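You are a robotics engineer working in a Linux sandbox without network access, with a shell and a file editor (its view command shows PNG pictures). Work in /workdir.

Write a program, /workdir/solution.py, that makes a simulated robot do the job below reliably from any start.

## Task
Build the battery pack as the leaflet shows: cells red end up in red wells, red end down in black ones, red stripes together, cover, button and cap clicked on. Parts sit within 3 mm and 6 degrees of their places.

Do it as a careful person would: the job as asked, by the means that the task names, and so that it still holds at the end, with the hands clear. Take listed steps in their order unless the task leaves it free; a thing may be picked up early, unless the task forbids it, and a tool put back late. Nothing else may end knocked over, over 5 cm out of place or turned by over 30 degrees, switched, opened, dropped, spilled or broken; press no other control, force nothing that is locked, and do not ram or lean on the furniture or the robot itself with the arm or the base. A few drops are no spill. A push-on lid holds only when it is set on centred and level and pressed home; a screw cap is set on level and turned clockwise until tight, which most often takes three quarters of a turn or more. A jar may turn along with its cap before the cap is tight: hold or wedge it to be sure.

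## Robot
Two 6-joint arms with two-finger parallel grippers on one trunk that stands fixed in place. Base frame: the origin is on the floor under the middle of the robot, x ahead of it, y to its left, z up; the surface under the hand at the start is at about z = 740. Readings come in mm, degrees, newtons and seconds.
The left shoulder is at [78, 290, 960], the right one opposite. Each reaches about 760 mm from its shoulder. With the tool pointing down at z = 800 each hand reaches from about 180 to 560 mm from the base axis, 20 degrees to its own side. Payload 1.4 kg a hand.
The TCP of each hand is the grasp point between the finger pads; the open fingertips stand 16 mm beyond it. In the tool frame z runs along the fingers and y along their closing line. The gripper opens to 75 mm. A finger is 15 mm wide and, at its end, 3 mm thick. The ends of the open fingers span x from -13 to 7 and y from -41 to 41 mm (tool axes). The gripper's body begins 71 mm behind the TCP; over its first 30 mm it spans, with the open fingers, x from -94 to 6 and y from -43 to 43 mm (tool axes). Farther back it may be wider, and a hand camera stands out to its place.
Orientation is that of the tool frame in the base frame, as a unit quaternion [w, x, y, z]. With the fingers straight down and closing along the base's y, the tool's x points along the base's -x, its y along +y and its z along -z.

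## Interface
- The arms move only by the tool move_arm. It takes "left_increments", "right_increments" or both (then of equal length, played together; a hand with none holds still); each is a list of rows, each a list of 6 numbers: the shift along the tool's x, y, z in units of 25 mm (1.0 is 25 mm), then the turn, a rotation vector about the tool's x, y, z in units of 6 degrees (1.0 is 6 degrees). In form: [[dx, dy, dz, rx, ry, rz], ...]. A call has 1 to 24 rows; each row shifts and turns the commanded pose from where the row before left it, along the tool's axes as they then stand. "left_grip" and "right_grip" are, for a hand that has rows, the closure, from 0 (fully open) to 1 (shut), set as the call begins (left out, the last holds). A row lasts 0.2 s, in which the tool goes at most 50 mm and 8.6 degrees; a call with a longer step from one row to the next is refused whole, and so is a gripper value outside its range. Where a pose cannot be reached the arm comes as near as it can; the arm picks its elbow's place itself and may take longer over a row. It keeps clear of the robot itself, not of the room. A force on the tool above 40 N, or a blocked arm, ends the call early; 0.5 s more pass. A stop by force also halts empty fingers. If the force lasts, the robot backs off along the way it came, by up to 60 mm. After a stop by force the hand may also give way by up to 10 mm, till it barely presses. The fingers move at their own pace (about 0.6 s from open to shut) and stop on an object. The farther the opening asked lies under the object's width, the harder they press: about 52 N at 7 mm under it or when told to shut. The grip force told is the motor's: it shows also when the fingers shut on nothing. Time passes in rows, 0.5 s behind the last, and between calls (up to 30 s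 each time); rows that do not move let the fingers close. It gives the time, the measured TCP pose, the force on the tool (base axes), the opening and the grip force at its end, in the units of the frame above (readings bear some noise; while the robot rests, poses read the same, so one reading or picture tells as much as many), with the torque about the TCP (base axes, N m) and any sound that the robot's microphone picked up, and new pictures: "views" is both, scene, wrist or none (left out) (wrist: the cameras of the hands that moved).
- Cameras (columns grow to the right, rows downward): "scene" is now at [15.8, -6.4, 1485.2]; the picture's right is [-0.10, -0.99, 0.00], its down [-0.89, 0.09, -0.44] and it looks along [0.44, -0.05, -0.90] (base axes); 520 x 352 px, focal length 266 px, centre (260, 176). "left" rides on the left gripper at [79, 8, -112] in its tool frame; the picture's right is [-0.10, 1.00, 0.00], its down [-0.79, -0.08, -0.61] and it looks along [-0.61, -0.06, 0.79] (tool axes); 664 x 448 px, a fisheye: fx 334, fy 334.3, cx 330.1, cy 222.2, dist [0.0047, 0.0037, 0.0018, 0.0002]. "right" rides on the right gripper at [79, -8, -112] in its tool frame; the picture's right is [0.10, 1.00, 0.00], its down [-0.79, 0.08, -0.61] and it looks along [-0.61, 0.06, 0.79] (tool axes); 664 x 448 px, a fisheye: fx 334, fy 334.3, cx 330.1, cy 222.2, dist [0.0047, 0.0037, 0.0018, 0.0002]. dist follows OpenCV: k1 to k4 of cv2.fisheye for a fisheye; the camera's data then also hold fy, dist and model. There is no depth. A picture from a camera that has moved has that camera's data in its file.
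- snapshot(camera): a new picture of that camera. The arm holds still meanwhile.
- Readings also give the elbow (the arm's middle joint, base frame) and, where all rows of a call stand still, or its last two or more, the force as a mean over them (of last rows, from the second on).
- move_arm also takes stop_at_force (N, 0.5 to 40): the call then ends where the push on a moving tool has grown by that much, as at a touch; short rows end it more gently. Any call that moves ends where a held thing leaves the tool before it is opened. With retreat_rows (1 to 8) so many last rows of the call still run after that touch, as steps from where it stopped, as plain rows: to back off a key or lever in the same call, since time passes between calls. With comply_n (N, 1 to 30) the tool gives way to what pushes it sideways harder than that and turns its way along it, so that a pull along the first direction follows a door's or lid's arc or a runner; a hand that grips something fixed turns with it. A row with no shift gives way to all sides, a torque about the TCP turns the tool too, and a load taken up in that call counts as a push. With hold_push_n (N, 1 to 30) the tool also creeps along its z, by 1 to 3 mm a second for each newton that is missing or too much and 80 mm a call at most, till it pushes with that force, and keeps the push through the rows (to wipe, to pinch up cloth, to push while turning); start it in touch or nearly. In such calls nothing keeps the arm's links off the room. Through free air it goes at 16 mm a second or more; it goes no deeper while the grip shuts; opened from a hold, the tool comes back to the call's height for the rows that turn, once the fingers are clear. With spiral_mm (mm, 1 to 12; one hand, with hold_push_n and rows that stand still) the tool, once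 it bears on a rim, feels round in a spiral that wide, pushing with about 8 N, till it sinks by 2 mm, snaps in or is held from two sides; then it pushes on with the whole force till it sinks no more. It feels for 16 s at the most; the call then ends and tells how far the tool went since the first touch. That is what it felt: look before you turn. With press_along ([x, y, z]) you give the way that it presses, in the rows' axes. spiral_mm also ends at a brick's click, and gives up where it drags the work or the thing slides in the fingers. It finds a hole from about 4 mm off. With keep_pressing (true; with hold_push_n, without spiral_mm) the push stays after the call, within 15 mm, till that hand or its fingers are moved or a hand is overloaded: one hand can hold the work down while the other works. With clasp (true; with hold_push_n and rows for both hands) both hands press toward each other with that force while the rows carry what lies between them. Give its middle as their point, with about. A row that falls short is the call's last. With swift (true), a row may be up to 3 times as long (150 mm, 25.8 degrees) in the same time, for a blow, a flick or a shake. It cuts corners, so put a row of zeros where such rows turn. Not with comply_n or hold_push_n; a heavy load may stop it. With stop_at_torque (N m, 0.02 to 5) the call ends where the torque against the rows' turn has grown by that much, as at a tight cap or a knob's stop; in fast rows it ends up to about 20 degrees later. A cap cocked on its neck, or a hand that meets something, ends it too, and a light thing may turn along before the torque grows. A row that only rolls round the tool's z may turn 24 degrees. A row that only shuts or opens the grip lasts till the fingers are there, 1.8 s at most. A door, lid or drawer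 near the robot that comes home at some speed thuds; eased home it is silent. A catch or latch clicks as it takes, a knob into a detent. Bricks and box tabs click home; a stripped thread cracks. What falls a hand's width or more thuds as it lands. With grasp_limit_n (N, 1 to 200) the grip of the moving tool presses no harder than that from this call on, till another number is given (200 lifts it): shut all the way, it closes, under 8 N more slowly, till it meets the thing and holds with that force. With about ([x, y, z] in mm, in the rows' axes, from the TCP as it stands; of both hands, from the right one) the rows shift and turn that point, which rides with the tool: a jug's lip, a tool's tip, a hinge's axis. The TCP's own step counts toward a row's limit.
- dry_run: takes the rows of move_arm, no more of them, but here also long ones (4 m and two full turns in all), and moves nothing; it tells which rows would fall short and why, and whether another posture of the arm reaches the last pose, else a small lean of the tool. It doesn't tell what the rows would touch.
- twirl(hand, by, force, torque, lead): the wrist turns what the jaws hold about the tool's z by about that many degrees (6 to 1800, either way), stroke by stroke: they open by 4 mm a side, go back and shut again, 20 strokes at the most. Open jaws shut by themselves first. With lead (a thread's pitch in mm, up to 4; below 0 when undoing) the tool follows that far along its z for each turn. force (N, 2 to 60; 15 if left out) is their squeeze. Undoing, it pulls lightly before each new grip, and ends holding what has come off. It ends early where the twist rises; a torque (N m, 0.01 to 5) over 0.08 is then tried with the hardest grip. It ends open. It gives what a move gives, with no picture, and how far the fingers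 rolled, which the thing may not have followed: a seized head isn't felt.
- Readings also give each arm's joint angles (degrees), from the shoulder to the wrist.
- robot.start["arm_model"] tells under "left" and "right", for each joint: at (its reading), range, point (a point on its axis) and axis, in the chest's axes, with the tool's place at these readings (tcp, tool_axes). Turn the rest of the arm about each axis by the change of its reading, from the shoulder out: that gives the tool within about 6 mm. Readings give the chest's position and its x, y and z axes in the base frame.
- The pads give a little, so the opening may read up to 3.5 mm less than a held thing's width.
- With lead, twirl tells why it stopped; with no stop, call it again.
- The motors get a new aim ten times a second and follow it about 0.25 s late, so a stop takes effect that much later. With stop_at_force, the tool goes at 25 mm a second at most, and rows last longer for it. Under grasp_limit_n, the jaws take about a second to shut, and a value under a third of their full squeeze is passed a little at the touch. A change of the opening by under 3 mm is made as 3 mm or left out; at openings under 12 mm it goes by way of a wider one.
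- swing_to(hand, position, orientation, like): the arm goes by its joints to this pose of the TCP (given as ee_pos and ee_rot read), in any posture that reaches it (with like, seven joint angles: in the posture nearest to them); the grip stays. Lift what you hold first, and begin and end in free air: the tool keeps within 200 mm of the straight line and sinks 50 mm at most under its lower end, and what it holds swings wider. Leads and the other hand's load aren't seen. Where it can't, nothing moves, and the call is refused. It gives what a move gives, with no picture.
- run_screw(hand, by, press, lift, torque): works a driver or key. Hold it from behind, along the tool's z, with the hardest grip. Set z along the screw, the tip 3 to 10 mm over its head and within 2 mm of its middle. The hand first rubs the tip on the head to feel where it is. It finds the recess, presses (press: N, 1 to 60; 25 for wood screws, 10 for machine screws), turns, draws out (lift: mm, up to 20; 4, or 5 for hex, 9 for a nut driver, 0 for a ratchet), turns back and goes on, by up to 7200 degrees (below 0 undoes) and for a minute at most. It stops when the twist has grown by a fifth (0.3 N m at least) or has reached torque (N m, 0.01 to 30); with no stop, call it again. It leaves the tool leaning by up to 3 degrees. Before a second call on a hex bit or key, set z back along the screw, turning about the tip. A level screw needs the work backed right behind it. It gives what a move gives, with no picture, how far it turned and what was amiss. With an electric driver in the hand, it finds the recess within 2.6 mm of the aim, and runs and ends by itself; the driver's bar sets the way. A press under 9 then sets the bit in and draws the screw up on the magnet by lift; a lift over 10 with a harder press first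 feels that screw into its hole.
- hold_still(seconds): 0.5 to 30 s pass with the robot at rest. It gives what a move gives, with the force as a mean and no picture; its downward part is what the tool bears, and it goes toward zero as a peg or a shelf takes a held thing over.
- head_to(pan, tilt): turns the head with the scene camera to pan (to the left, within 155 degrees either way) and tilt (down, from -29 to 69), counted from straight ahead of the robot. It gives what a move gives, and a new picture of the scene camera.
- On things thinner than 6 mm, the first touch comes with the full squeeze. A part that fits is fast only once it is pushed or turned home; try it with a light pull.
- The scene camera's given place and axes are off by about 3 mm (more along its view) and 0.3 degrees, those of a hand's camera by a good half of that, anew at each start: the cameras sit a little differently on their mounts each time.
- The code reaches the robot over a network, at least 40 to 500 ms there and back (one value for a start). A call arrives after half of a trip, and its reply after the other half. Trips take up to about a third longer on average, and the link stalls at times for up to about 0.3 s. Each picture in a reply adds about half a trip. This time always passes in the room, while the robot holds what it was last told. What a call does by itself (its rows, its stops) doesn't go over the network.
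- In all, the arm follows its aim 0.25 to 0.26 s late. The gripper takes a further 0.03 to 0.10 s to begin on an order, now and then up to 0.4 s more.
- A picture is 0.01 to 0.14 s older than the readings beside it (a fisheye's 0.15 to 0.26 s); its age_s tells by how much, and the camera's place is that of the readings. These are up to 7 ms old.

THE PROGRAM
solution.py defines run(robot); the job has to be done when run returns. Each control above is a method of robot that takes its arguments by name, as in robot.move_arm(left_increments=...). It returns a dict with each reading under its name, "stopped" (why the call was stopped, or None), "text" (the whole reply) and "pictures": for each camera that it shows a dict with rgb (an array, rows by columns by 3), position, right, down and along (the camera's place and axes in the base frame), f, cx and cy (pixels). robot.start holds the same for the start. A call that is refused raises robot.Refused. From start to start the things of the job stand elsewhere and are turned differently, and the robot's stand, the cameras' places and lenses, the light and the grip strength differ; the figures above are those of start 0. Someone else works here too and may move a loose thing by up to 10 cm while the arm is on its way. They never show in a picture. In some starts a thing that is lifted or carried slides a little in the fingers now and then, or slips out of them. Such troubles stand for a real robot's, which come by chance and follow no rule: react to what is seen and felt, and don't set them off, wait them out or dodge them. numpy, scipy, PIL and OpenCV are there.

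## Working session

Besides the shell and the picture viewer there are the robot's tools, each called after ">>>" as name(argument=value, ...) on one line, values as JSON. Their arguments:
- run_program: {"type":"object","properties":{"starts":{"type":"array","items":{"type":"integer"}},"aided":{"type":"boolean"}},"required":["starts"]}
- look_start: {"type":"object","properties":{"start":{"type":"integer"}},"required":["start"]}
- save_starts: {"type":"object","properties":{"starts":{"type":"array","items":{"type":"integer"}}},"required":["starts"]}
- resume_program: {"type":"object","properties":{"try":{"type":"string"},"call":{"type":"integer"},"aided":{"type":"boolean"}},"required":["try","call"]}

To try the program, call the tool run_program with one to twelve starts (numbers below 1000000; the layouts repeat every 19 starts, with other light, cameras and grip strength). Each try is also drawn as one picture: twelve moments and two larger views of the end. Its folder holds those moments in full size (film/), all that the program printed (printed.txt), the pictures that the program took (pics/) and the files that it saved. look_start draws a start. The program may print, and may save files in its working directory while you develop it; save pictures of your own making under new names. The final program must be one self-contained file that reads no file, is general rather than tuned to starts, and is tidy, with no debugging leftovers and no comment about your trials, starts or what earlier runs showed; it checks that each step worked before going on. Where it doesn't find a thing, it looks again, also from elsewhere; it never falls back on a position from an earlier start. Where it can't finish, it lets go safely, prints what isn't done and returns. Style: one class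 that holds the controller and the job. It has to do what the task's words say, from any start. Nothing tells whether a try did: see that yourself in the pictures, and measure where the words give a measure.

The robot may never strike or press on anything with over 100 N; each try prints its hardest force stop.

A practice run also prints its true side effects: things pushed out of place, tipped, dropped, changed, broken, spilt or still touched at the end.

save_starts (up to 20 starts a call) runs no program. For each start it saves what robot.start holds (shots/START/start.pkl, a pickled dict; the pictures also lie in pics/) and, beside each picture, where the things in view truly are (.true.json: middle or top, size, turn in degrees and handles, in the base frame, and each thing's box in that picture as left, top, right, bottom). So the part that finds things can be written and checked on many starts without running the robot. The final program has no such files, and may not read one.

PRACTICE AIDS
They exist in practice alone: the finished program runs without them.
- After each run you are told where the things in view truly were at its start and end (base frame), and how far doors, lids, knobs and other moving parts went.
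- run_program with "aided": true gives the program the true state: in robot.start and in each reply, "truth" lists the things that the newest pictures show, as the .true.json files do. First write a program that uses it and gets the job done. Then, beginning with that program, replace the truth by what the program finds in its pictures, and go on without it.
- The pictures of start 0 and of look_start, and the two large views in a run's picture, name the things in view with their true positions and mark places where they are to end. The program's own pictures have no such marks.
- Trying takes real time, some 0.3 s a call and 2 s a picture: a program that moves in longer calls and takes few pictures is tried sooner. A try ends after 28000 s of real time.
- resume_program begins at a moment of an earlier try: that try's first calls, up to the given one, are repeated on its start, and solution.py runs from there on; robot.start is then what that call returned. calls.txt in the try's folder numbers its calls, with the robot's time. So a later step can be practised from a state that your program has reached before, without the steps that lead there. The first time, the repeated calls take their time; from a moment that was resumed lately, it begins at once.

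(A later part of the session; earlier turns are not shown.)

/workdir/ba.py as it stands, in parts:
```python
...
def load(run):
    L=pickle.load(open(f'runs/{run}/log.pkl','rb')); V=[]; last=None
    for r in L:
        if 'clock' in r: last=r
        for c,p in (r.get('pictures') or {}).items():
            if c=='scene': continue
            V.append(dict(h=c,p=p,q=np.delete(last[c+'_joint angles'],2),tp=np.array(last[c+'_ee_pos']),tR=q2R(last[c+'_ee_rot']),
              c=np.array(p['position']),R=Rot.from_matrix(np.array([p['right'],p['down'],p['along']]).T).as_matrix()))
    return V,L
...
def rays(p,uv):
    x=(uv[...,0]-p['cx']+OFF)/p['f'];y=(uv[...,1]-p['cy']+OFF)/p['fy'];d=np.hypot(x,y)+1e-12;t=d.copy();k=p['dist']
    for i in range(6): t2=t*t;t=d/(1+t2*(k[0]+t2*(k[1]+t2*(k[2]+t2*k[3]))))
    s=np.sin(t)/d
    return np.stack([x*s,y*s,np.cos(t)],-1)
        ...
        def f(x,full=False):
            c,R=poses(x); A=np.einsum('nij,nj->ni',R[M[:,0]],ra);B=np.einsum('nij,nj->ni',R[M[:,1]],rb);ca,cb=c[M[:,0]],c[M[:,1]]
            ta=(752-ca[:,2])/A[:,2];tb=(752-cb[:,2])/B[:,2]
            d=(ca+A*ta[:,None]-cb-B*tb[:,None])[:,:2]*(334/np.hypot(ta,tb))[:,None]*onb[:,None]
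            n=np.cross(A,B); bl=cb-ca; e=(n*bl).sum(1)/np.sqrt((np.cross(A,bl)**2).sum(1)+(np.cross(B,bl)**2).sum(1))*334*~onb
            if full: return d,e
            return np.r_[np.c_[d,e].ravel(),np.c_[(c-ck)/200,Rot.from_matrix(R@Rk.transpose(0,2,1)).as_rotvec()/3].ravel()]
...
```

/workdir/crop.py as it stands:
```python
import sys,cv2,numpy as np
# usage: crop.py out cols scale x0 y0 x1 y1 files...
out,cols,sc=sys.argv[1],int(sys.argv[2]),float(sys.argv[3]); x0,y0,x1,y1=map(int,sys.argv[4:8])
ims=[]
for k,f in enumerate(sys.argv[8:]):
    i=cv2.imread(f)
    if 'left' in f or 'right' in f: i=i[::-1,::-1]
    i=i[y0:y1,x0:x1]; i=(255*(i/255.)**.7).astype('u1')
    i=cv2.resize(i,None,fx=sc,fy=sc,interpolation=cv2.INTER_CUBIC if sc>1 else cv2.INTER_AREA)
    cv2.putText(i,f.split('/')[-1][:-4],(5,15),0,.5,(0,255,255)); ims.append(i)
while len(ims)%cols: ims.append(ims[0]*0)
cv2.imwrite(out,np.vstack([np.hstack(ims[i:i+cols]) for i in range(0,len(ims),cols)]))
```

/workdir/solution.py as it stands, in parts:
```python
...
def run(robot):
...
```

View /workdir/v/a.png

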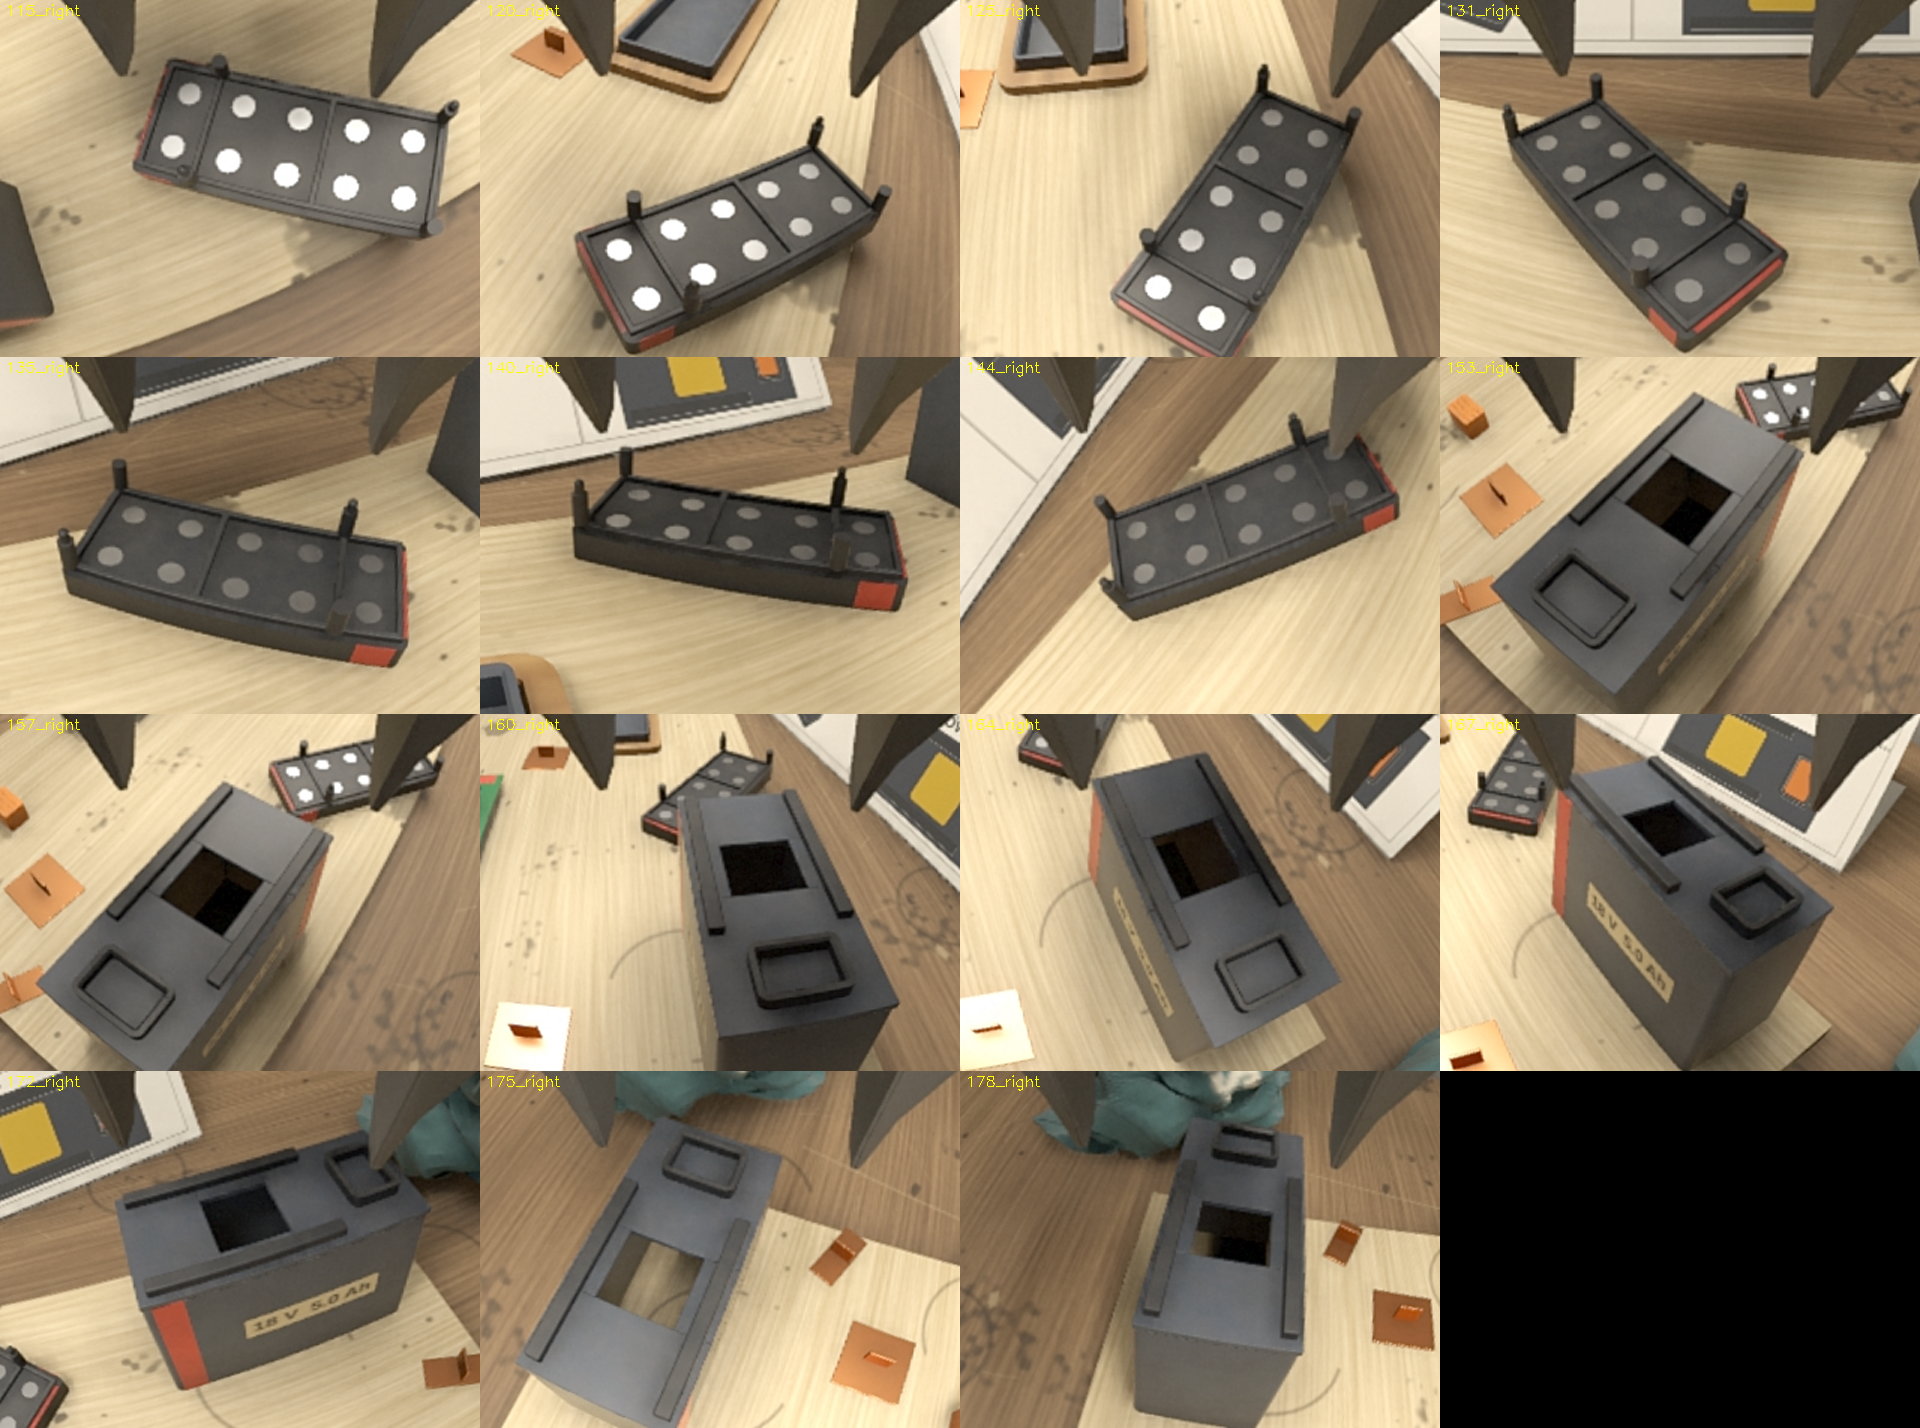

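```bash
cd /workdir; F=($(ls runs/004_start12/pics/*right.png)); G=($(ls runs/004_start5/pics/*left.png)); H=($(ls runs/004_start5/pics/*right.png)); python3 crop.py v/a.png 4 1.5 170 210 490 448 ${F[@]:1:2} ${F[@]:5:2} ${G[@]:11:4} ${H[@]:16:4} ${H[@]:21:2} ${F[24]} ${F[27]} && echo ok
```

```text
ok
```

View /workdir/v/a.png

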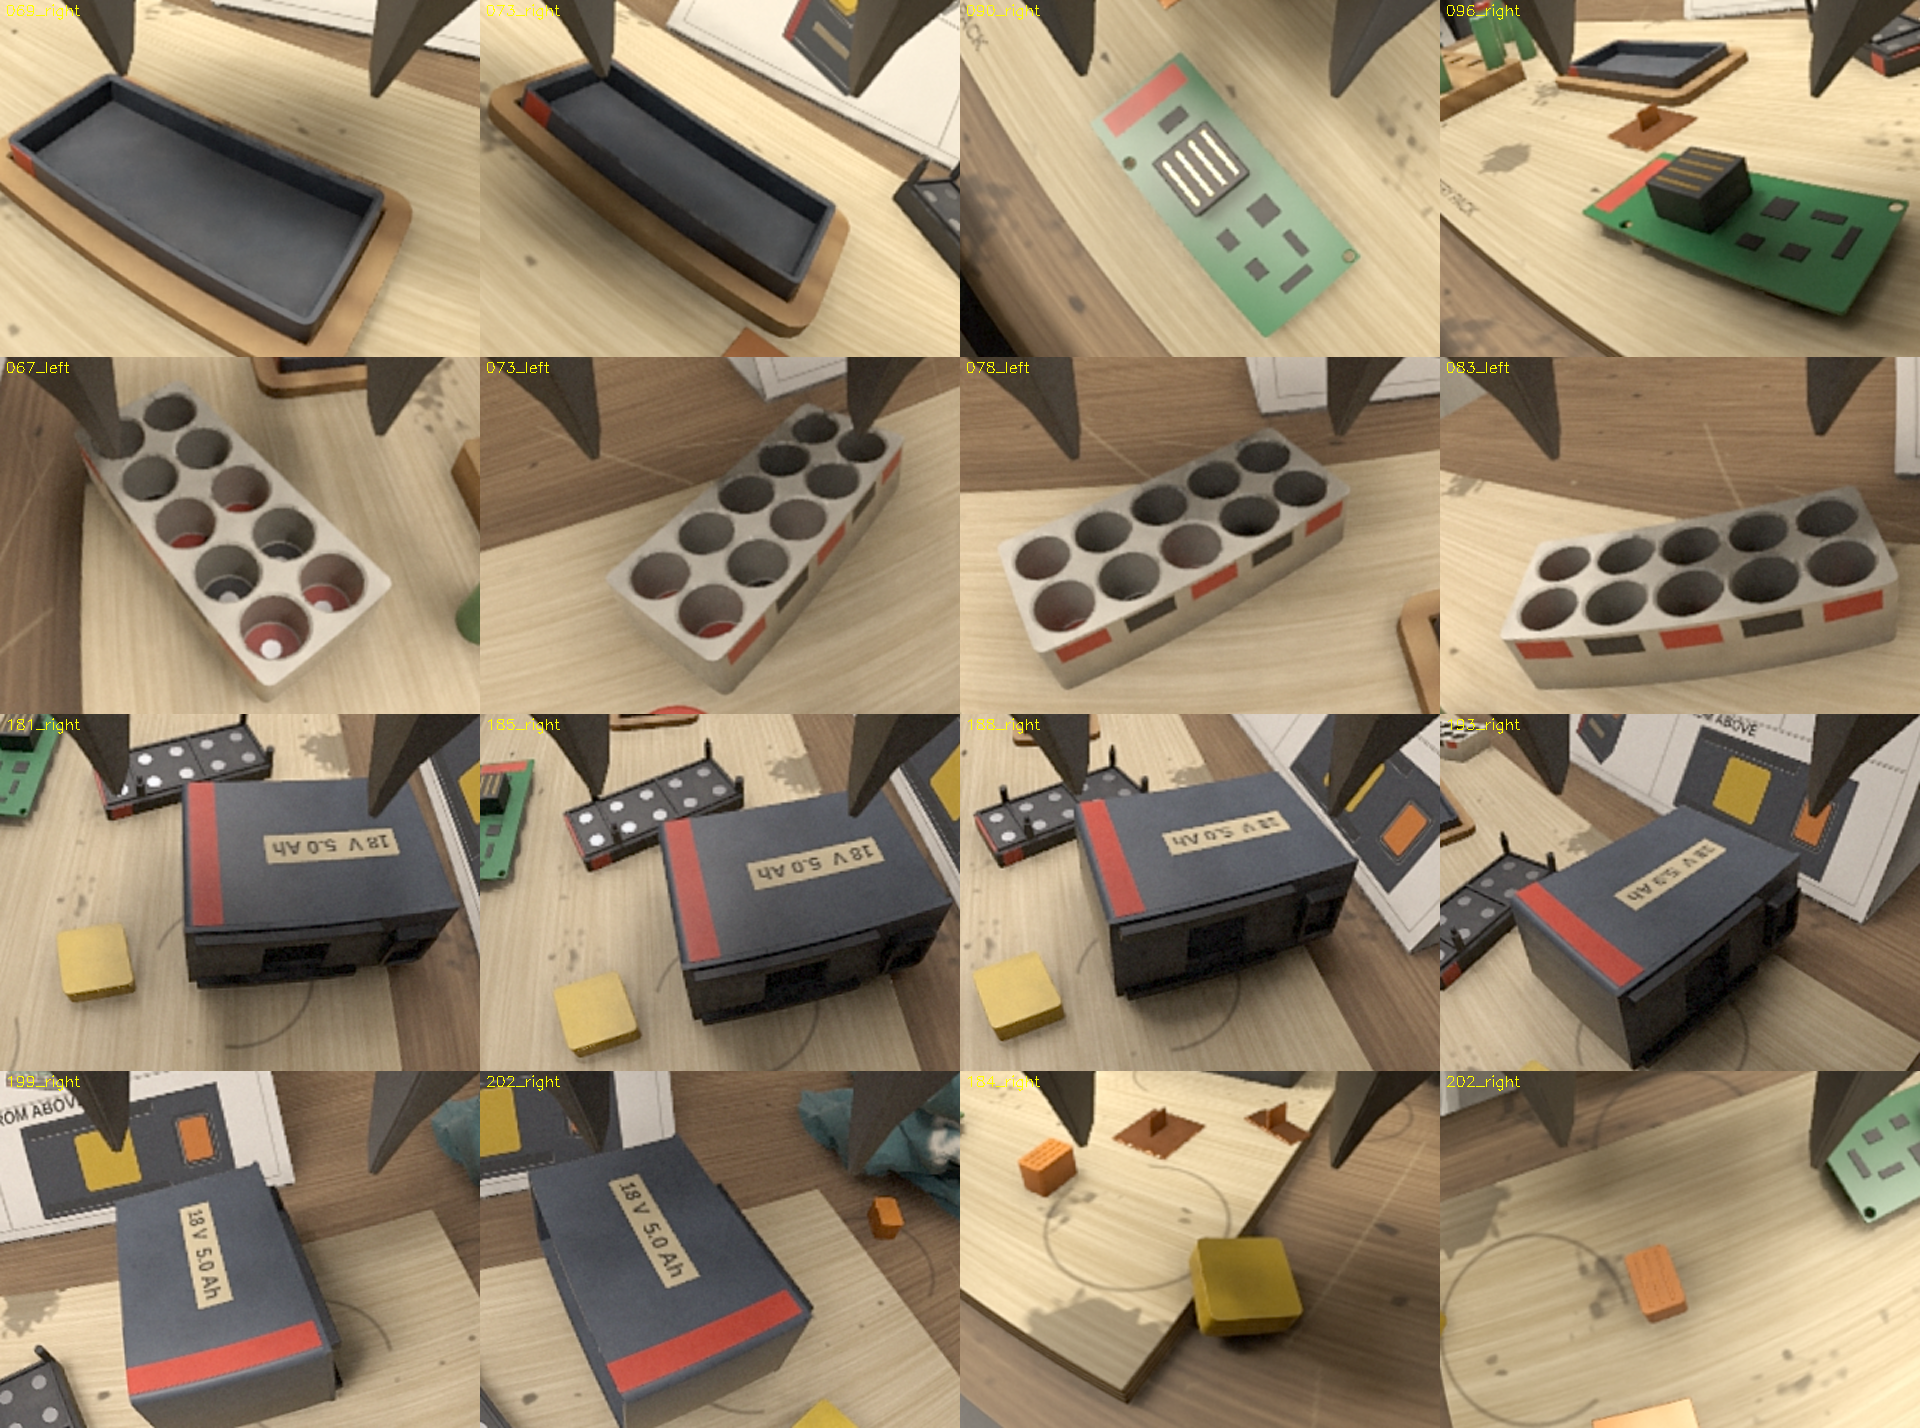

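```bash
mkdir -p /workdir/src; cd /workdir/src; cat > a_geom.py <<'E'
"""Builds the battery pack of the leaflet with two arms and their hand cameras.

Every part is a small solid model. Pictures are matched to these models by their edges, which gives the
true pose of the hand, of the part to take, of the part in the fingers and of the pack built so far.
Lengths are in mm, angles in degrees, poses are 4 x 4 matrices in the base frame.
"""
from types import SimpleNamespace as Record

import cv2
import numpy as np
from scipy.spatial.transform import Rotation

# ---------------------------------------------------------------- poses

UP = np.array([0.0, 0.0, 1.0])


def pose(position=(0, 0, 0), rotation=np.eye(3)):
    T = np.eye(4)
    T[:3, :3], T[:3, 3] = rotation, position
    return T


def shift(x=0.0, y=0.0, z=0.0):
    return pose((x, y, z))


def turn(axis, angle):
    i, j = {"x": (1, 2), "y": (2, 0), "z": (0, 1)}[axis]
    T = np.eye(4)
    T[i, i] = T[j, j] = np.cos(np.radians(angle))
    T[j, i] = np.sin(np.radians(angle))
    T[i, j] = -T[j, i]
    return T


def inv(T):
    return pose(-T[:3, :3].T @ T[:3, 3], T[:3, :3].T)


def apply(T, points):
    return np.asarray(points, float) @ T[:3, :3].T + T[:3, 3]


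def unit(v):
    return v / (np.linalg.norm(v, axis=-1, keepdims=True) + 1e-12)


def angle_between(a, b):
    return float(np.degrees(np.arccos(np.clip(unit(a) @ unit(b), -1, 1))))


def heading(v):
    return float(np.degrees(np.arctan2(v[1], v[0])))


def moved(T, twist):
    """T shifted by twist[:3] and turned about its own origin by twist[3:], both in base axes."""
    return pose(T[:3, 3] + twist[:3], Rotation.from_rotvec(np.radians(twist[3:])).as_matrix() @ T[:3, :3])


def twist_between(A, B):
    """The twist that takes pose A to pose B."""
    return np.r_[B[:3, 3] - A[:3, 3], np.degrees(Rotation.from_matrix(B[:3, :3] @ A[:3, :3].T).as_rotvec())]


def spread(*sigmas):
    return np.diag(np.square(np.array(sigmas, float)))


E
cat > b_solid.py <<'E'
# ---------------------------------------------------------------- solid models

def rect(length, width, radius=0.0, at=(0, 0)):
    """A rectangle's outline, anticlockwise, with rounded corners if a radius is given."""
    angles = np.radians([0, 22.5, 45, 67.5, 90] if radius else [0])
    return np.array([(at[0] + sx * (length / 2 - radius) + radius * np.cos(a + k * np.pi / 2),
                      at[1] + sy * (width / 2 - radius) + radius * np.sin(a + k * np.pi / 2))
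                     for k, (sx, sy) in enumerate([(1, 1), (-1, 1), (-1, -1), (1, -1)]) for a in angles])


def disc(diameter, at=(0, 0), sides=20):
    angles = np.arange(sides) * 2 * np.pi / sides
    return np.c_[np.cos(angles), np.sin(angles)] * diameter / (1 + np.cos(np.pi / sides)) + at


def loft(low, high, colour, holes=(), shiny=False):
    """The convex solid between two outlines of equally many points, less its convex holes."""
    n, corners = len(low), np.vstack([low, high])
    middle = corners.mean(0)
    low_next, high_next = np.roll(low, -1, 0), np.roll(high, -1, 0)
    normals = np.vstack([np.cross(high_next - low, high - low_next),
                         np.cross(low - middle, low_next - middle).sum(0),
                         np.cross(high - middle, high_next - middle).sum(0)])
    on_face = np.vstack([low, low[0], high[0]])
    normals = unit(normals) * np.sign(((on_face - middle) * normals).sum(1))[:, None]
    side = np.arange(n)
    return Record(normals=normals, offsets=(corners @ normals.T).max(0), corners=corners, middle=middle,
                  radius=np.linalg.norm(corners - middle, axis=1).max(), colour=np.array(colour, float),
                  holes=holes, shiny=shiny,
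                  starts=np.vstack([low, high, low]), ends=np.vstack([low_next, high_next, high]),
                  faces=np.c_[np.r_[side, side, side], np.r_[[n] * n, [n + 1] * n, (side - 1) % n]])


def prism(outline, z0, z1, colour, holes=(), shiny=False, frame=np.eye(4)):
    low, high = (apply(frame, np.c_[outline, np.full(len(outline), z)]) for z in (z0, z1))
    return loft(low, high, colour, holes, shiny)


def patch(outline, z, colour, shiny=False, frame=np.eye(4)):
    """A mark painted on a face."""
    mark = prism(outline, z - 0.05, z + 0.05, colour, shiny=shiny, frame=frame)
    top = slice(len(outline), 2 * len(outline))
    mark.starts, mark.ends, mark.faces = mark.starts[top], mark.ends[top], mark.faces[top]
    return mark


def side_patches(outline, half_width, colour):
    """The same mark on both long sides; the outline is given in x and z."""
    return [patch(outline * [1, s], half_width, colour, frame=turn("x", 90 * s)) for s in (1, -1)]


def model(solids, step=2.0, **facts):
    """A rigid thing made of solids, with points strung along all their edges."""
    columns = []
    for solid in solids:
        for piece in (solid, *solid.holes):
            along = piece.ends - piece.starts
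            counts = np.ceil(np.linalg.norm(along, axis=1) / step - 0.377).astype(int)
            edge = np.repeat(np.arange(len(counts)), counts)
            share = np.concatenate([(np.arange(n) + 0.5) / max(n, 1) for n in counts])
            columns.append((piece.starts[edge] + along[edge] * share[:, None], unit(along)[edge],
                            piece.normals[piece.faces[edge]], np.full(len(edge), piece is not solid)))
    points, tangents, normals, hollow = (np.concatenate(c) for c in zip(*columns))
    corners = np.vstack([s.corners for s in solids])
    low, high = corners.min(0), corners.max(0)
    return Record(solids=solids, points=points, tangents=tangents, normals=normals, hollow=hollow,
                  corners=corners, low=low, high=high, middle=(low + high) / 2,
                  radius=np.linalg.norm(high - low) / 2, **facts)


def near_ray(origin, rays, middle, radius):
    way = middle - origin
    reach = way @ way - radius ** 2
    return np.flatnonzero(rays @ way > np.sqrt(reach)) if reach > 0 else np.arange(len(rays))


def crossing(solid, origin, rays):
    """Where rays enter and leave a convex solid, and by which faces."""
    slope = rays @ solid.normals.T
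    slope[slope == 0] = 1e-12
    t = (solid.offsets - solid.normals @ origin) / slope
    entering, leaving = np.where(slope < 0, t, -np.inf), np.where(slope > 0, t, np.inf)
    face_in, face_out, rows = entering.argmax(1), leaving.argmin(1), np.arange(len(rays))
    return entering[rows, face_in], leaving[rows, face_out], face_in, face_out


def cast(things, origin, rays):
    """What the rays meet first: its distance, index among the things, shaded colour and shine."""
    n = len(rays)
    hit = Record(depth=np.full(n, np.inf), thing=np.full(n, -1), colour=np.full((n, 3), 90.0),
                 shiny=np.zeros(n, bool))
    for index, thing in enumerate(things):
        near = near_ray(origin, rays, apply(thing.pose, thing.model.middle), thing.model.radius)
        if not len(near):
            continue
        start, local = apply(inv(thing.pose), origin), rays[near] @ thing.pose[:3, :3]
        for solid in thing.model.solids:
            k = near_ray(start, local, solid.middle, solid.radius)
            if not len(k):
                continue
            t, end, face, _ = crossing(solid, start, local[k])
            keep = (t < end) & (t > 0) & (t < hit.depth[near[k]])
            k, t, end = k[keep], t[keep], end[keep]
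            normal, colour = solid.normals[face[keep]], np.tile(solid.colour, (len(k), 1))
            for hole in solid.holes:
                h = near_ray(start, local[k], hole.middle, hole.radius)
                t0, t1, _, face = crossing(hole, start, local[k[h]])
                inside = (t0 <= t[h] + 0.5) & (t[h] < t1) & (t0 < t1)
                h = h[inside]
                t[h], normal[h], colour[h] = t1[inside], -hole.normals[face[inside]], hole.colour
            keep = (t < end) & (t < hit.depth[near[k]])
            k = near[k[keep]]
            light = 0.6 + 0.4 * np.clip(normal[keep] @ thing.pose[2, :3], -0.3, 1)
            hit.depth[k], hit.thing[k], hit.shiny[k] = t[keep], index, solid.shiny
            hit.colour[k] = colour[keep] * light[:, None]
    return hit


E
cat > d_vision.py <<'E'
# ---------------------------------------------------------------- pictures

def make_view(picture, camera_pose=None):
    """A picture with its lens and camera pose; x of that pose is right, y down, z ahead."""
    given = Rotation.from_matrix(np.array([picture["right"], picture["down"], picture["along"]]).T)
    given = pose(picture["position"], given.as_matrix())
    fisheye = picture.get("model") == "fisheye"
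    return Record(rgb=np.asarray(picture["rgb"], np.uint8), given=given,
                  pose=given if camera_pose is None else camera_pose, gain=np.ones(3, np.float32),
                  focal=np.array([picture["f"], picture.get("fy", picture["f"])]),
                  centre=np.array([picture["cx"], picture["cy"]]) - PIXEL_OFFSET[fisheye],
                  dist=np.array(picture["dist"]) if fisheye else None, blockers=[])


PIXEL_OFFSET = {True: 0.0, False: 0.5}


def lens_factor(view, theta):
    k, t2 = view.dist, theta * theta
    return 1 + t2 * (k[0] + t2 * (k[1] + t2 * (k[2] + t2 * k[3])))


def project(view, points):
    p = (points - view.pose[:3, 3]) @ view.pose[:3, :3]
    if view.dist is None:
        scale = 1 / np.maximum(p[..., 2], 1.0)
    else:
        r = np.hypot(p[..., 0], p[..., 1]) + 1e-9
        theta = np.arctan2(r, p[..., 2])
        scale = theta * lens_factor(view, np.minimum(theta, 1.5)) / r
    return p[..., :2] * scale[..., None] * view.focal + view.centre


def rays_through(view, pixels):
    p = (pixels - view.centre) / view.focal
    if view.dist is None:
        return unit(np.c_[p, np.ones(len(p))]) @ view.pose[:3, :3].T
    theta = r = np.hypot(p[:, 0], p[:, 1]) + 1e-9
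    for _ in range(4):
        theta = r / lens_factor(view, theta)
    return np.c_[p * (np.sin(theta) / r)[:, None], np.cos(theta)] @ view.pose[:3, :3].T


def in_picture(view, pixels, border=3):
    height, width = view.rgb.shape[:2]
    inside = ((pixels > border) & (pixels < [width - 1 - border, height - 1 - border])).all(-1)
    return inside & (np.linalg.norm(pixels - view.centre, axis=-1) < 1.06 * view.focal[0]
                     if view.dist is not None else True)


def sample(image, pixels):
    """The image's values at pixels given as an array of two axes."""
    pixels = pixels.astype(np.float32)
    return cv2.remap(image, pixels[..., 0], pixels[..., 1], cv2.INTER_LINEAR, borderMode=cv2.BORDER_REPLICATE)


def smoothed(view, sigma):
    return cv2.GaussianBlur(view.rgb.astype(np.float32), (0, 0), sigma) * view.gain


def expected_edges(view, targets, others, most=900):
    """The edges of the targets that this view should show, with the change of colour across each."""
    eye, parts = view.pose[:3, 3], []
    for index, thing in enumerate(targets):
        m = thing.model
        facing = np.einsum("nij,nj->ni", m.normals, unit(apply(inv(thing.pose), eye) - m.points)) > 0
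        sharp = (m.normals[:, 0] * m.normals[:, 1]).sum(1) < 0.7
        k = np.flatnonzero((facing[:, 0] != facing[:, 1]) & (sharp | ~m.hollow) | sharp & (facing[:, 0] | m.hollow))
        parts.append((apply(thing.pose, m.points[k]), m.tangents[k] @ thing.pose[:3, :3].T, np.full(len(k), index), k))
    points, tangents, owner, number = (np.concatenate(c) for c in zip(*parts))
    pixels = project(view, points)
    along = project(view, points + 0.1 * tangents) - pixels
    along_share = np.linalg.norm(along, axis=1) * np.linalg.norm(points - eye, axis=1) / (0.1 * view.focal[0])
    k = np.flatnonzero(in_picture(view, pixels) & (along_share > 0.2))
    if len(k) > 3 * most:
        k = np.sort(np.random.default_rng(0).choice(k, 3 * most, replace=False))
    points, pixels, owner, number, across = points[k], pixels[k], owner[k], number[k], unit(along[k])[:, ::-1] * [1, -1]
    things = [*targets, *others, *view.blockers]
    offsets = np.array([-1.5, -0.1, 0.1, 1.5])[:, None, None]
    hit = cast(things, eye, rays_through(view, (pixels + offsets * across).reshape(-1, 2)))
    depth, met, colour = hit.depth.reshape(4, -1), hit.thing.reshape(4, -1), hit.colour.reshape(4, -1, 3)
    gap = depth - np.linalg.norm(points - eye, axis=1)
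    own = ((met[1:3] == owner) & (abs(gap[1:3]) < 1.0 + depth[1:3].clip(0, 2000) / 250)).any(0)
    free = ((met == owner) | (gap > -4)).all(0)
    change, shiny = colour[3] - colour[0], hit.shiny.reshape(4, -1)[[0, 3]].any(0)
    contrast = np.linalg.norm(change, axis=1) / (np.linalg.norm(colour[3] + colour[0], axis=1) / 2 + 60)
    is_edge = np.linalg.norm(colour[2] - colour[1], axis=1) > 0.4 * np.linalg.norm(change, axis=1)
    k = np.flatnonzero(own & free & is_edge & (contrast > 0.09))
    return Record(points=points[k], pixels=pixels[k], across=across[k], change=unit(change[k]), shiny=shiny[k],
                  contrast=contrast[k], owner=owner[k], number=number[k], view=view)


def edge_motion(edges, pivot):
    """How the edges' pixels move with a twist of their things about the pivot."""
    view, arm = edges.view, edges.points - pivot
    by_shift = np.stack([project(view, edges.points + 0.01 * e) - edges.pixels for e in np.eye(3)], -1) / 0.01
    return np.concatenate([by_shift, np.radians(np.cross(arm[:, None], by_shift))], -1)


def edge_strength(edges, slope, brightness):
    """How well colour slopes, one row for each edge point, agree with the expected change."""
    size = np.linalg.norm(slope, axis=-1)
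    agreed = np.maximum(np.einsum("nkc,nc->nk", slope, edges.change), 0.25 * size)
    return np.where(edges.shiny[:, None], size, agreed) / (brightness + 60)


def edge_candidates(edges, reach):
    """The three likeliest places of each edge point along its normal: offsets and weights."""
    steps = np.arange(-reach - 1, reach + 1.1, 0.5)
    image, along = smoothed(edges.view, 0.6), edges.across[:, None, ::-1] * [1, -1]
    line = edges.pixels[:, None] + steps[:, None] * edges.across[:, None]
    profile = sum(sample(image, line + s * along) for s in (-1, 0, 1)) / 3
    slope = (profile[:, 3:] - profile[:, :-3]) / 1.5
    score = edge_strength(edges, slope, np.linalg.norm(profile[:, 3:] + profile[:, :-3], axis=-1) / 2)
    raw = np.linalg.norm(slope, axis=-1)
    raw = np.where(edges.shiny[:, None], raw, np.maximum(np.einsum("nkc,nc->nk", slope, edges.change), 0.25 * raw))
    before, here, after = raw[:, :-2], raw[:, 1:-1], raw[:, 2:]
    peak = np.where((here > before) & (here >= after), score[:, 1:-1], 0)
    fine = 0.25 * (before - after) / np.minimum(before - 2 * here + after, -1e-6)
    best = np.argsort(-peak, 1)[:, :3]
    offset = np.take_along_axis(steps[2:-3] + 0.25 + fine, best, 1)
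    strength = np.take_along_axis(peak, best, 1)
    usual = 0.012 + 0.06 * np.minimum(edges.contrast, 1)[:, None]
    return offset, strength ** 2 / (strength ** 2 + usual ** 2)


def rough_twist(all_edges, motions, centre, cov, rounds=4, count=700):
    """The twist, drawn from the given spread, that lays most edges on slopes of their pictures."""
    rng, root = np.random.default_rng(0), np.linalg.cholesky(cov + 1e-9 * np.eye(6))
    best, width = np.zeros(6), 1.0
    wobble = np.sqrt(np.mean(np.concatenate([((m @ root) ** 2).sum((1, 2)) for m in motions])))
    for _ in range(rounds):
        draws = best + width * rng.standard_normal((count, 6)) * (np.arange(count) > 0)[:, None]
        score = -0.01 * (draws ** 2).sum(1) * sum(min(len(m), 250) for m in motions) / 6
        sigma = float(np.clip(wobble * width / 6, 1.0, 4.0))
        for edges, motion in zip(all_edges, motions):
            k = np.unique(np.linspace(0, len(motion) - 1, 250).astype(int))
            image = smoothed(edges.view, sigma)
            at = edges.pixels[k, None] + np.einsum("nij,kj->nki", motion[k], centre + draws @ root.T)
            a, b = (sample(image, at + s * sigma * edges.across[k, None]) for s in (-1, 1))
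            strength = edge_strength(Record(change=edges.change[k], shiny=edges.shiny[k]), b - a,
                                     np.linalg.norm(a + b, axis=-1) / 2)
            score += (strength / (strength + 0.04 + 0.25 * edges.contrast[k, None])).sum(0)
        best, width = draws[score.argmax()], width * 0.45
    return centre + root @ best


def fit_twist(find_edges, start, cov, sign=1, search=False, reaches=(5, 3)):
    """Refines a pose by edges. find_edges(pose) lists the edges expected in each view at that pose.

    sign is 1 for the pose of a thing and -1 for that of the camera. The result tells the pose, what the
    edges alone know of it (information), its covariance and the share of edge points that were met.
    """
    T, prior = start, np.linalg.inv(cov)
    fit = Record(pose=T, information=np.zeros((6, 6)), cov=cov, support=0.0, count=0)
    for reach in ((None,) if search else ()) + tuple(reaches):
        all_edges = [e for e in find_edges(T) if len(e.points) > 2]
        if not all_edges:
            return fit
        motions = [sign * edge_motion(e, T[:3, 3]) for e in all_edges]
        home = twist_between(T, start)
        if reach is None:
            T = moved(T, rough_twist(all_edges, motions, home, cov))
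            continue
        J = np.concatenate([np.einsum("nij,ni->nj", m, e.across) for e, m in zip(all_edges, motions)])
        offset, weight = (np.concatenate(c) for c in zip(*[edge_candidates(e, reach) for e in all_edges]))
        trust = np.concatenate([np.full(len(m), min(1, 60 / len(m)) / 0.5 ** 2) for m in motions])
        step = np.zeros(6)
        for sigma in np.geomspace(reach / 1.6, 0.7, 8):
            share = weight * np.exp(-0.5 * ((offset - (J @ step)[:, None]) / sigma) ** 2)
            total = share.sum(1)
            share = share / (total + 0.05)[:, None] * weight * trust[:, None]
            information = (J * share.sum(1)[:, None]).T @ J
            step = np.linalg.solve(information + prior, J.T @ (share * offset).sum(1) + prior @ home)
        T = moved(T, step)
        met = (weight * (abs(offset - (J @ step)[:, None]) < 1.2)).max(1)
        fit = Record(pose=T, information=information, cov=np.linalg.inv(information + prior),
                     support=float(met.mean()), count=len(met), met=met, edges=all_edges)
    return fit


def fit_thing(thing, views, others, cov, search=False, reaches=(5, 3)):
    """The pose of a thing from views whose cameras are known; it turns about its middle."""
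    centre = pose(thing.model.middle)

    def find_edges(T):
        return [expected_edges(v, [Record(model=thing.model, pose=T @ inv(centre))], others) for v in views]

    fit = fit_twist(find_edges, thing.pose @ centre, cov, 1, search, reaches)
    fit.pose = fit.pose @ inv(centre)
    return fit


def fit_camera(view, marks, others, cov, search=False, reaches=(5, 3)):
    """The pose of a camera from things whose poses are known. What blocks its view rides with it."""
    def find_edges(T):
        trial = Record(**vars(view))
        trial.pose = T
        trial.blockers = [Record(model=b.model, pose=T @ inv(view.pose) @ b.pose) for b in view.blockers]
        return [expected_edges(trial, marks, others)]

    return fit_twist(find_edges, view.pose, cov, -1, search, reaches)


E
cd ..; cat > dims.py <<'E'
import numpy as np
for f in('a_geom','b_solid','d_vision'): exec(open(f'/workdir/src/{f}.py').read())
BOARD,TABLE,OAK=(215,195,150),(120,90,62),(190,135,80)
SLATE,BLACK,WHITE,RED,GREEN,PCB=(70,75,88),(48,48,50),(215,208,195),(205,65,55),(60,140,75),(45,130,65)
COPPER,YELLOW,ORANGE,STEEL,DARK,LABEL=(150,80,40),(205,165,35),(235,125,45),(150,150,150),(15,15,15),(200,175,115)
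D={}
M={}
def part(**d):
    def w(f): D[f.__name__]=d; M[f.__name__]=f; return f
    return w
@part(L=800,W=292,bx=0,by=-31,nl=141,nw=76,nr=7,nh=6,pl=122,pw=58,rl=246,rw=94,rx=-245,ry=-71,rh=20,hd=19.5)
def bench(L,W,bx,by,nl,nw,nr,nh,pl,pw,rl,rw,rx,ry,rh,hd):
    holes=[prism(disc(hd,(rx+50*i,ry+27*j),12),0.5,rh+.3,(70,45,25)) for i in range(-2,3) for j in(-1,1)]
    return [prism(rect(L,W,0,(bx,by)),-12,0,BOARD),prism(rect(nl,nw,nr),0,nh,OAK,[prism(rect(pl,pw,3),0.2,nh+.3,DARK)]),prism(rect(rl,rw,0,(rx,ry)),0,rh,OAK,holes)]
@part(L=120,W=56,r=4,H=14,l=115,w=51,f=2.5,sx=-51,sl=12,sz=8,sh=10)
def tray(L,W,r,H,l,w,f,sx,sl,sz,sh):
    return [prism(rect(L,W,r),0,H,SLATE,[prism(rect(l,w,2),f,H+.3,SLATE)]),*side_patches(rect(sl,sh,0,(sx,sz)),W/2,RED)]
@part(L=112,W=48,r=3,H=25,d=19.5,px=21.5,py=21.5,sl=15,sh=7,sz=19.5)
def cradle(L,W,r,H,d,px,py,sl,sh,sz):
    return [prism(rect(L,W,r),0,H,WHITE,[prism(disc(d,(px*i,py*j/2)),3,H+.3,(120,105,100)) for i in range(-2,3) for j in(-1,1)])]+[p for i in range(-2,3) for p in side_patches(rect(sl,sh,0,(px*i,sz)),W/2,BLACK if i%2 else RED)]
@part(L=112,W=48,r=3,H=12,d=8,px=21.5,py=21.5,rl=108,rw=44,rh=14.5,x1=-32,x2=52,y1=20,pd=5.5,ph=26,pin=30,sx=-48,sl=12,sz=6,sh=9,ex=-54,el=2.5,ew=42)
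def carrier(L,W,r,H,d,px,py,rl,rw,rh,x1,x2,y1,pd,ph,pin,sx,sl,sz,sh,ex,el,ew):
    return [prism(rect(L,W,r),0,H,BLACK),prism(rect(rl,rw),H,rh,BLACK,[prism(rect(rl-3,rw-3),H-.1,rh+.3,BLACK)]),patch(rect(el,ew,0,(ex,0)),rh,RED)]+[patch(disc(d,(px*i,py*j/2),12),H,STEEL) for i in range(-2,3) for j in(-1,1)]+[prism(disc(pd,(x,y),8),H,ph,BLACK) for x in(x1,x2) for y in(-y1,y1)]+[prism(disc(3,a,6),ph,pin,BLACK) for a in((x1,-y1),(x2,y1))]+side_patches(rect(sl,sh,0,(sx,sz)),W/2,RED)
@part(L=112,W=49,H=1.6,bx=-14,by=0,bl=24,bw=28,bh=18,sx=-49,sl=10,sw=42,x1=-32,x2=52,y1=20,hd=4.5)
def pcb(L,W,H,bx,by,bl,bw,bh,sx,sl,sw,x1,x2,y1,hd):
    return [prism(rect(L,W),0,H,PCB,[prism(disc(hd,a,10),-.3,H+.3,DARK) for a in((x1,-y1),(x2,y1))]),prism(rect(bl,bw,0,(bx,by)),H,bh,BLACK),patch(rect(sl,sw,0,(sx,0)),H,(235,90,75))]
@part(L=37,W=36,H=1,tl=14,tw=2,th=13)
def wide(L,W,H,tl,tw,th): return [prism(rect(L,W),0,H,COPPER,shiny=True),prism(rect(tl,tw),H,th,COPPER,shiny=True)]
@part(L=16,W=36,H=1,tl=14,tw=2,th=13)
def narrow(L,W,H,tl,tw,th): return wide(L,W,H,tl,tw,th)
@part(L=120,W=56,H=88,r=3,wx=-14,wl=26,ww=30,ax=-17,al=80,ay=22,aw=5,ah=4,kx=40,kl=23,kw=33,kh=6,il=17,iw=27,sx=-50,sl=12,sz=44,sh=80,lx=0,ll=60,lz=45,lh=15)
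def cover(L,W,H,r,wx,wl,ww,ax,al,ay,aw,ah,kx,kl,kw,kh,il,iw,sx,sl,sz,sh,lx,ll,lz,lh):
    return [prism(rect(L,W,r),0,H,SLATE,[prism(rect(wl,ww,0,(wx,0)),H-2.5,H+.3,DARK),prism(rect(L-4,W-4),-.3,H-2,DARK)])]+[prism(rect(al,aw,0,(ax,s*ay)),H,H+ah,BLACK) for s in(-1,1)]+[prism(rect(kl,kw,3,(kx,0)),H,H+kh,BLACK,[prism(rect(il,iw,1,(kx,0)),H-.1,H+kh+.3,BLACK)])]+side_patches(rect(sl,sh,0,(sx,sz)),W/2,RED)+side_patches(rect(ll,lh,0,(lx,lz)),W/2,LABEL)
@part(L=32,W=36,H=12,r=3)
def cap(L,W,H,r): return [prism(rect(L,W,r),0,H,YELLOW)]
@part(L=15,W=24,H=16,r=2)
def button(L,W,H,r): return [prism(rect(L,W,r),0,H,ORANGE)]
@part(d=18,H=65,band=9,td=9)
def cell(d,H,band,td): return [prism(disc(d),0,H-band,GREEN),prism(disc(d),H-band,H,RED),patch(disc(td),H,STEEL,shiny=True),patch(disc(14),0,STEEL,shiny=True,frame=turn('x',180))]
import json,os
if os.path.exists('/workdir/dims.json'):
    for k,v in json.load(open('/workdir/dims.json')).items(): D[k].update({a:b for a,b in v.items() if a in D[k]})
def build(n,**k): return model(M[n](**{**D[n],**k}),6 if n=='bench' else 1.5)
def overlay(view,things,others=(),sc=3,box=None,size=None):
    e=expected_edges(view,things,others,most=3000)
    im=cv2.resize((255*(view.rgb[...,::-1]/255.)**.75).astype('u1'),None,fx=sc,fy=sc,interpolation=cv2.INTER_CUBIC)
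    for p in e.pixels: cv2.circle(im,tuple(np.round(((p+.5)*sc-.5)*4).astype(int)),3,(255,0,255),-1,cv2.LINE_AA,2)
    if size:
        c=(project(view,apply(things[0].pose,things[0].model.middle))*sc).astype(int)
        im=cv2.getRectSubPix(im,size,(float(c[0]),float(c[1])))
    return im[::-1,::-1].copy() if view.dist is not None else im
def tile(ims,cols,out='/workdir/v/a.png'):
    ims=list(ims)
    while len(ims)%cols: ims.append(ims[0]*0)
    cv2.imwrite(out,np.vstack([np.hstack(ims[i:i+cols]) for i in range(0,len(ims),cols)]))
E
cat > meas.py <<'E'
from dims import *
import pickle
def at(x,y,z,yaw): return shift(x,y,z)@turn('z',yaw)
def T(n,p): return Record(name=n,model=build(n),pose=p)
table=Record(model=model([prism(rect(3000,3000),700,740,TABLE)],500),pose=np.eye(4))
fing=[loft(np.array([[-13,s*37.5,17],[7,s*37.5,17],[7,s*43,17],[-13,s*43,17.]]),np.array([[-85,s*36,-71],[9,s*36,-71],[9,s*68,-71],[-85,s*68,-71.]]),BLACK) for s in(-1,1)]+[prism(rect(104,136,0,(-44,0)),-130,-66,BLACK)]
fing=model(fing)
def scene(run):
    V=[]
    for v in pickle.load(open(run+'_W.pkl','rb')):
        if v['n']<80: continue
        w=make_view(v['p'],pose(v['c'],v['R'])); w.h=v['h'];w.q=v['q']
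        w.blockers=[Record(model=fing,pose=w.pose@inv(w.given)@pose(v['tp'],v['tR']))]; V.append(w)
    if run.endswith('12'):
        S=[T('bench',at(382,89,752,-90)),T('tray',at(382,89,752,-90)),T('carrier',at(456,-51,752,51)),T('pcb',at(271,-71,761,-90)),T('wide',at(324,25,752,175)),T('wide',at(344,-234,752,-5)),T('narrow',at(377,-289,752,156)),
           T('cover',at(451,-222,752,-90)),T('cap',at(268,-322,740,-55)),T('button',at(284,-210,752,-90))]+[T('cell',at(x,y,752,0)) for x,y in((284,234),(394,278),(284,334),(385,330),(433,393))]
    else:
        S=[T('bench',at(482,39,752,-90)),T('tray',at(482,39,752,-90)),T('cradle',at(552,181,752,119)),T('carrier',at(486,-125,752,23)),T('pcb',at(371,-121,761,-90)),T('wide',at(333,-236,752,-88)),T('wide',at(331,-294,752,-52)),T('narrow',at(337,-352,752,-115))]+[T('cell',at(x,y,752,0)) for x,y in((384,184),(470,231),(335,274),(438,284),(438,334))]
    return V,S
def near(V,t,n,others=()):
    c=apply(t.pose,t.model.middle)
    sc=[len(expected_edges(v,[t],others).points)/np.linalg.norm(v.pose[:3,3]-c)**2 if in_picture(v,project(v,c),20) else 0 for v in V]
    return [V[i] for i in np.argsort(sc)[::-1][:n] if sc[i]>0]
if __name__=='__main__':
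    import time
    V,S=scene('004_start12'); ims=[]
    for t in S[1:11]:
        if t is S[5]: continue
        o=[s for s in S if s is not t]+[table]; vs=near(V,t,5,o); t0=time.time()
        f=fit_thing(t,vs,o,spread(4,4,.3,.1,.1,15 if t.name in('cap','button') else 1),True); print(t.name,twist_between(t.pose,f.pose).round(1),round(f.support,2),round(time.time()-t0,2)); t.pose=f.pose
        ims+=[overlay(v,[t],o,2 if t.model.radius>50 else 3.5,size=(480,380)) for v in vs[:2 if t.name in('carrier','cover','pcb') else 1]]
    tile(ims,4)
E
python3 meas.py
```

```text
tray [-0.8  4.2  0.3  0.1  0.2 -0.2] 0.63 0.7
carrier [-5.6 -1.5 -0.8  0.1  0.1 -0.2] 0.7 0.72
pcb [-6.1 -0.8 -0.2  0.  -0.3 -0.2] 0.48 0.63
wide [-5.5 -0.7  0.3 -0.2 -0.1 -0.6] 0.84 0.45
narrow [-6.5 -1.6  0.2 -0.   0.  -0.2] 0.81 0.38
cover [-5.9 -0.6 -2.6  0.1  0.3  0.2] 0.36 0.73
cap [-5.  -0.9  2.3  0.1 -0.  -0.8] 0.35 0.32
button [-6.3 -1.  -0.3  0.  -0.1 -1.5] 0.75 0.3
cell [-4.8  0.1 -0.3  0.1 -0.1 -0.8] 0.61 0.42
```

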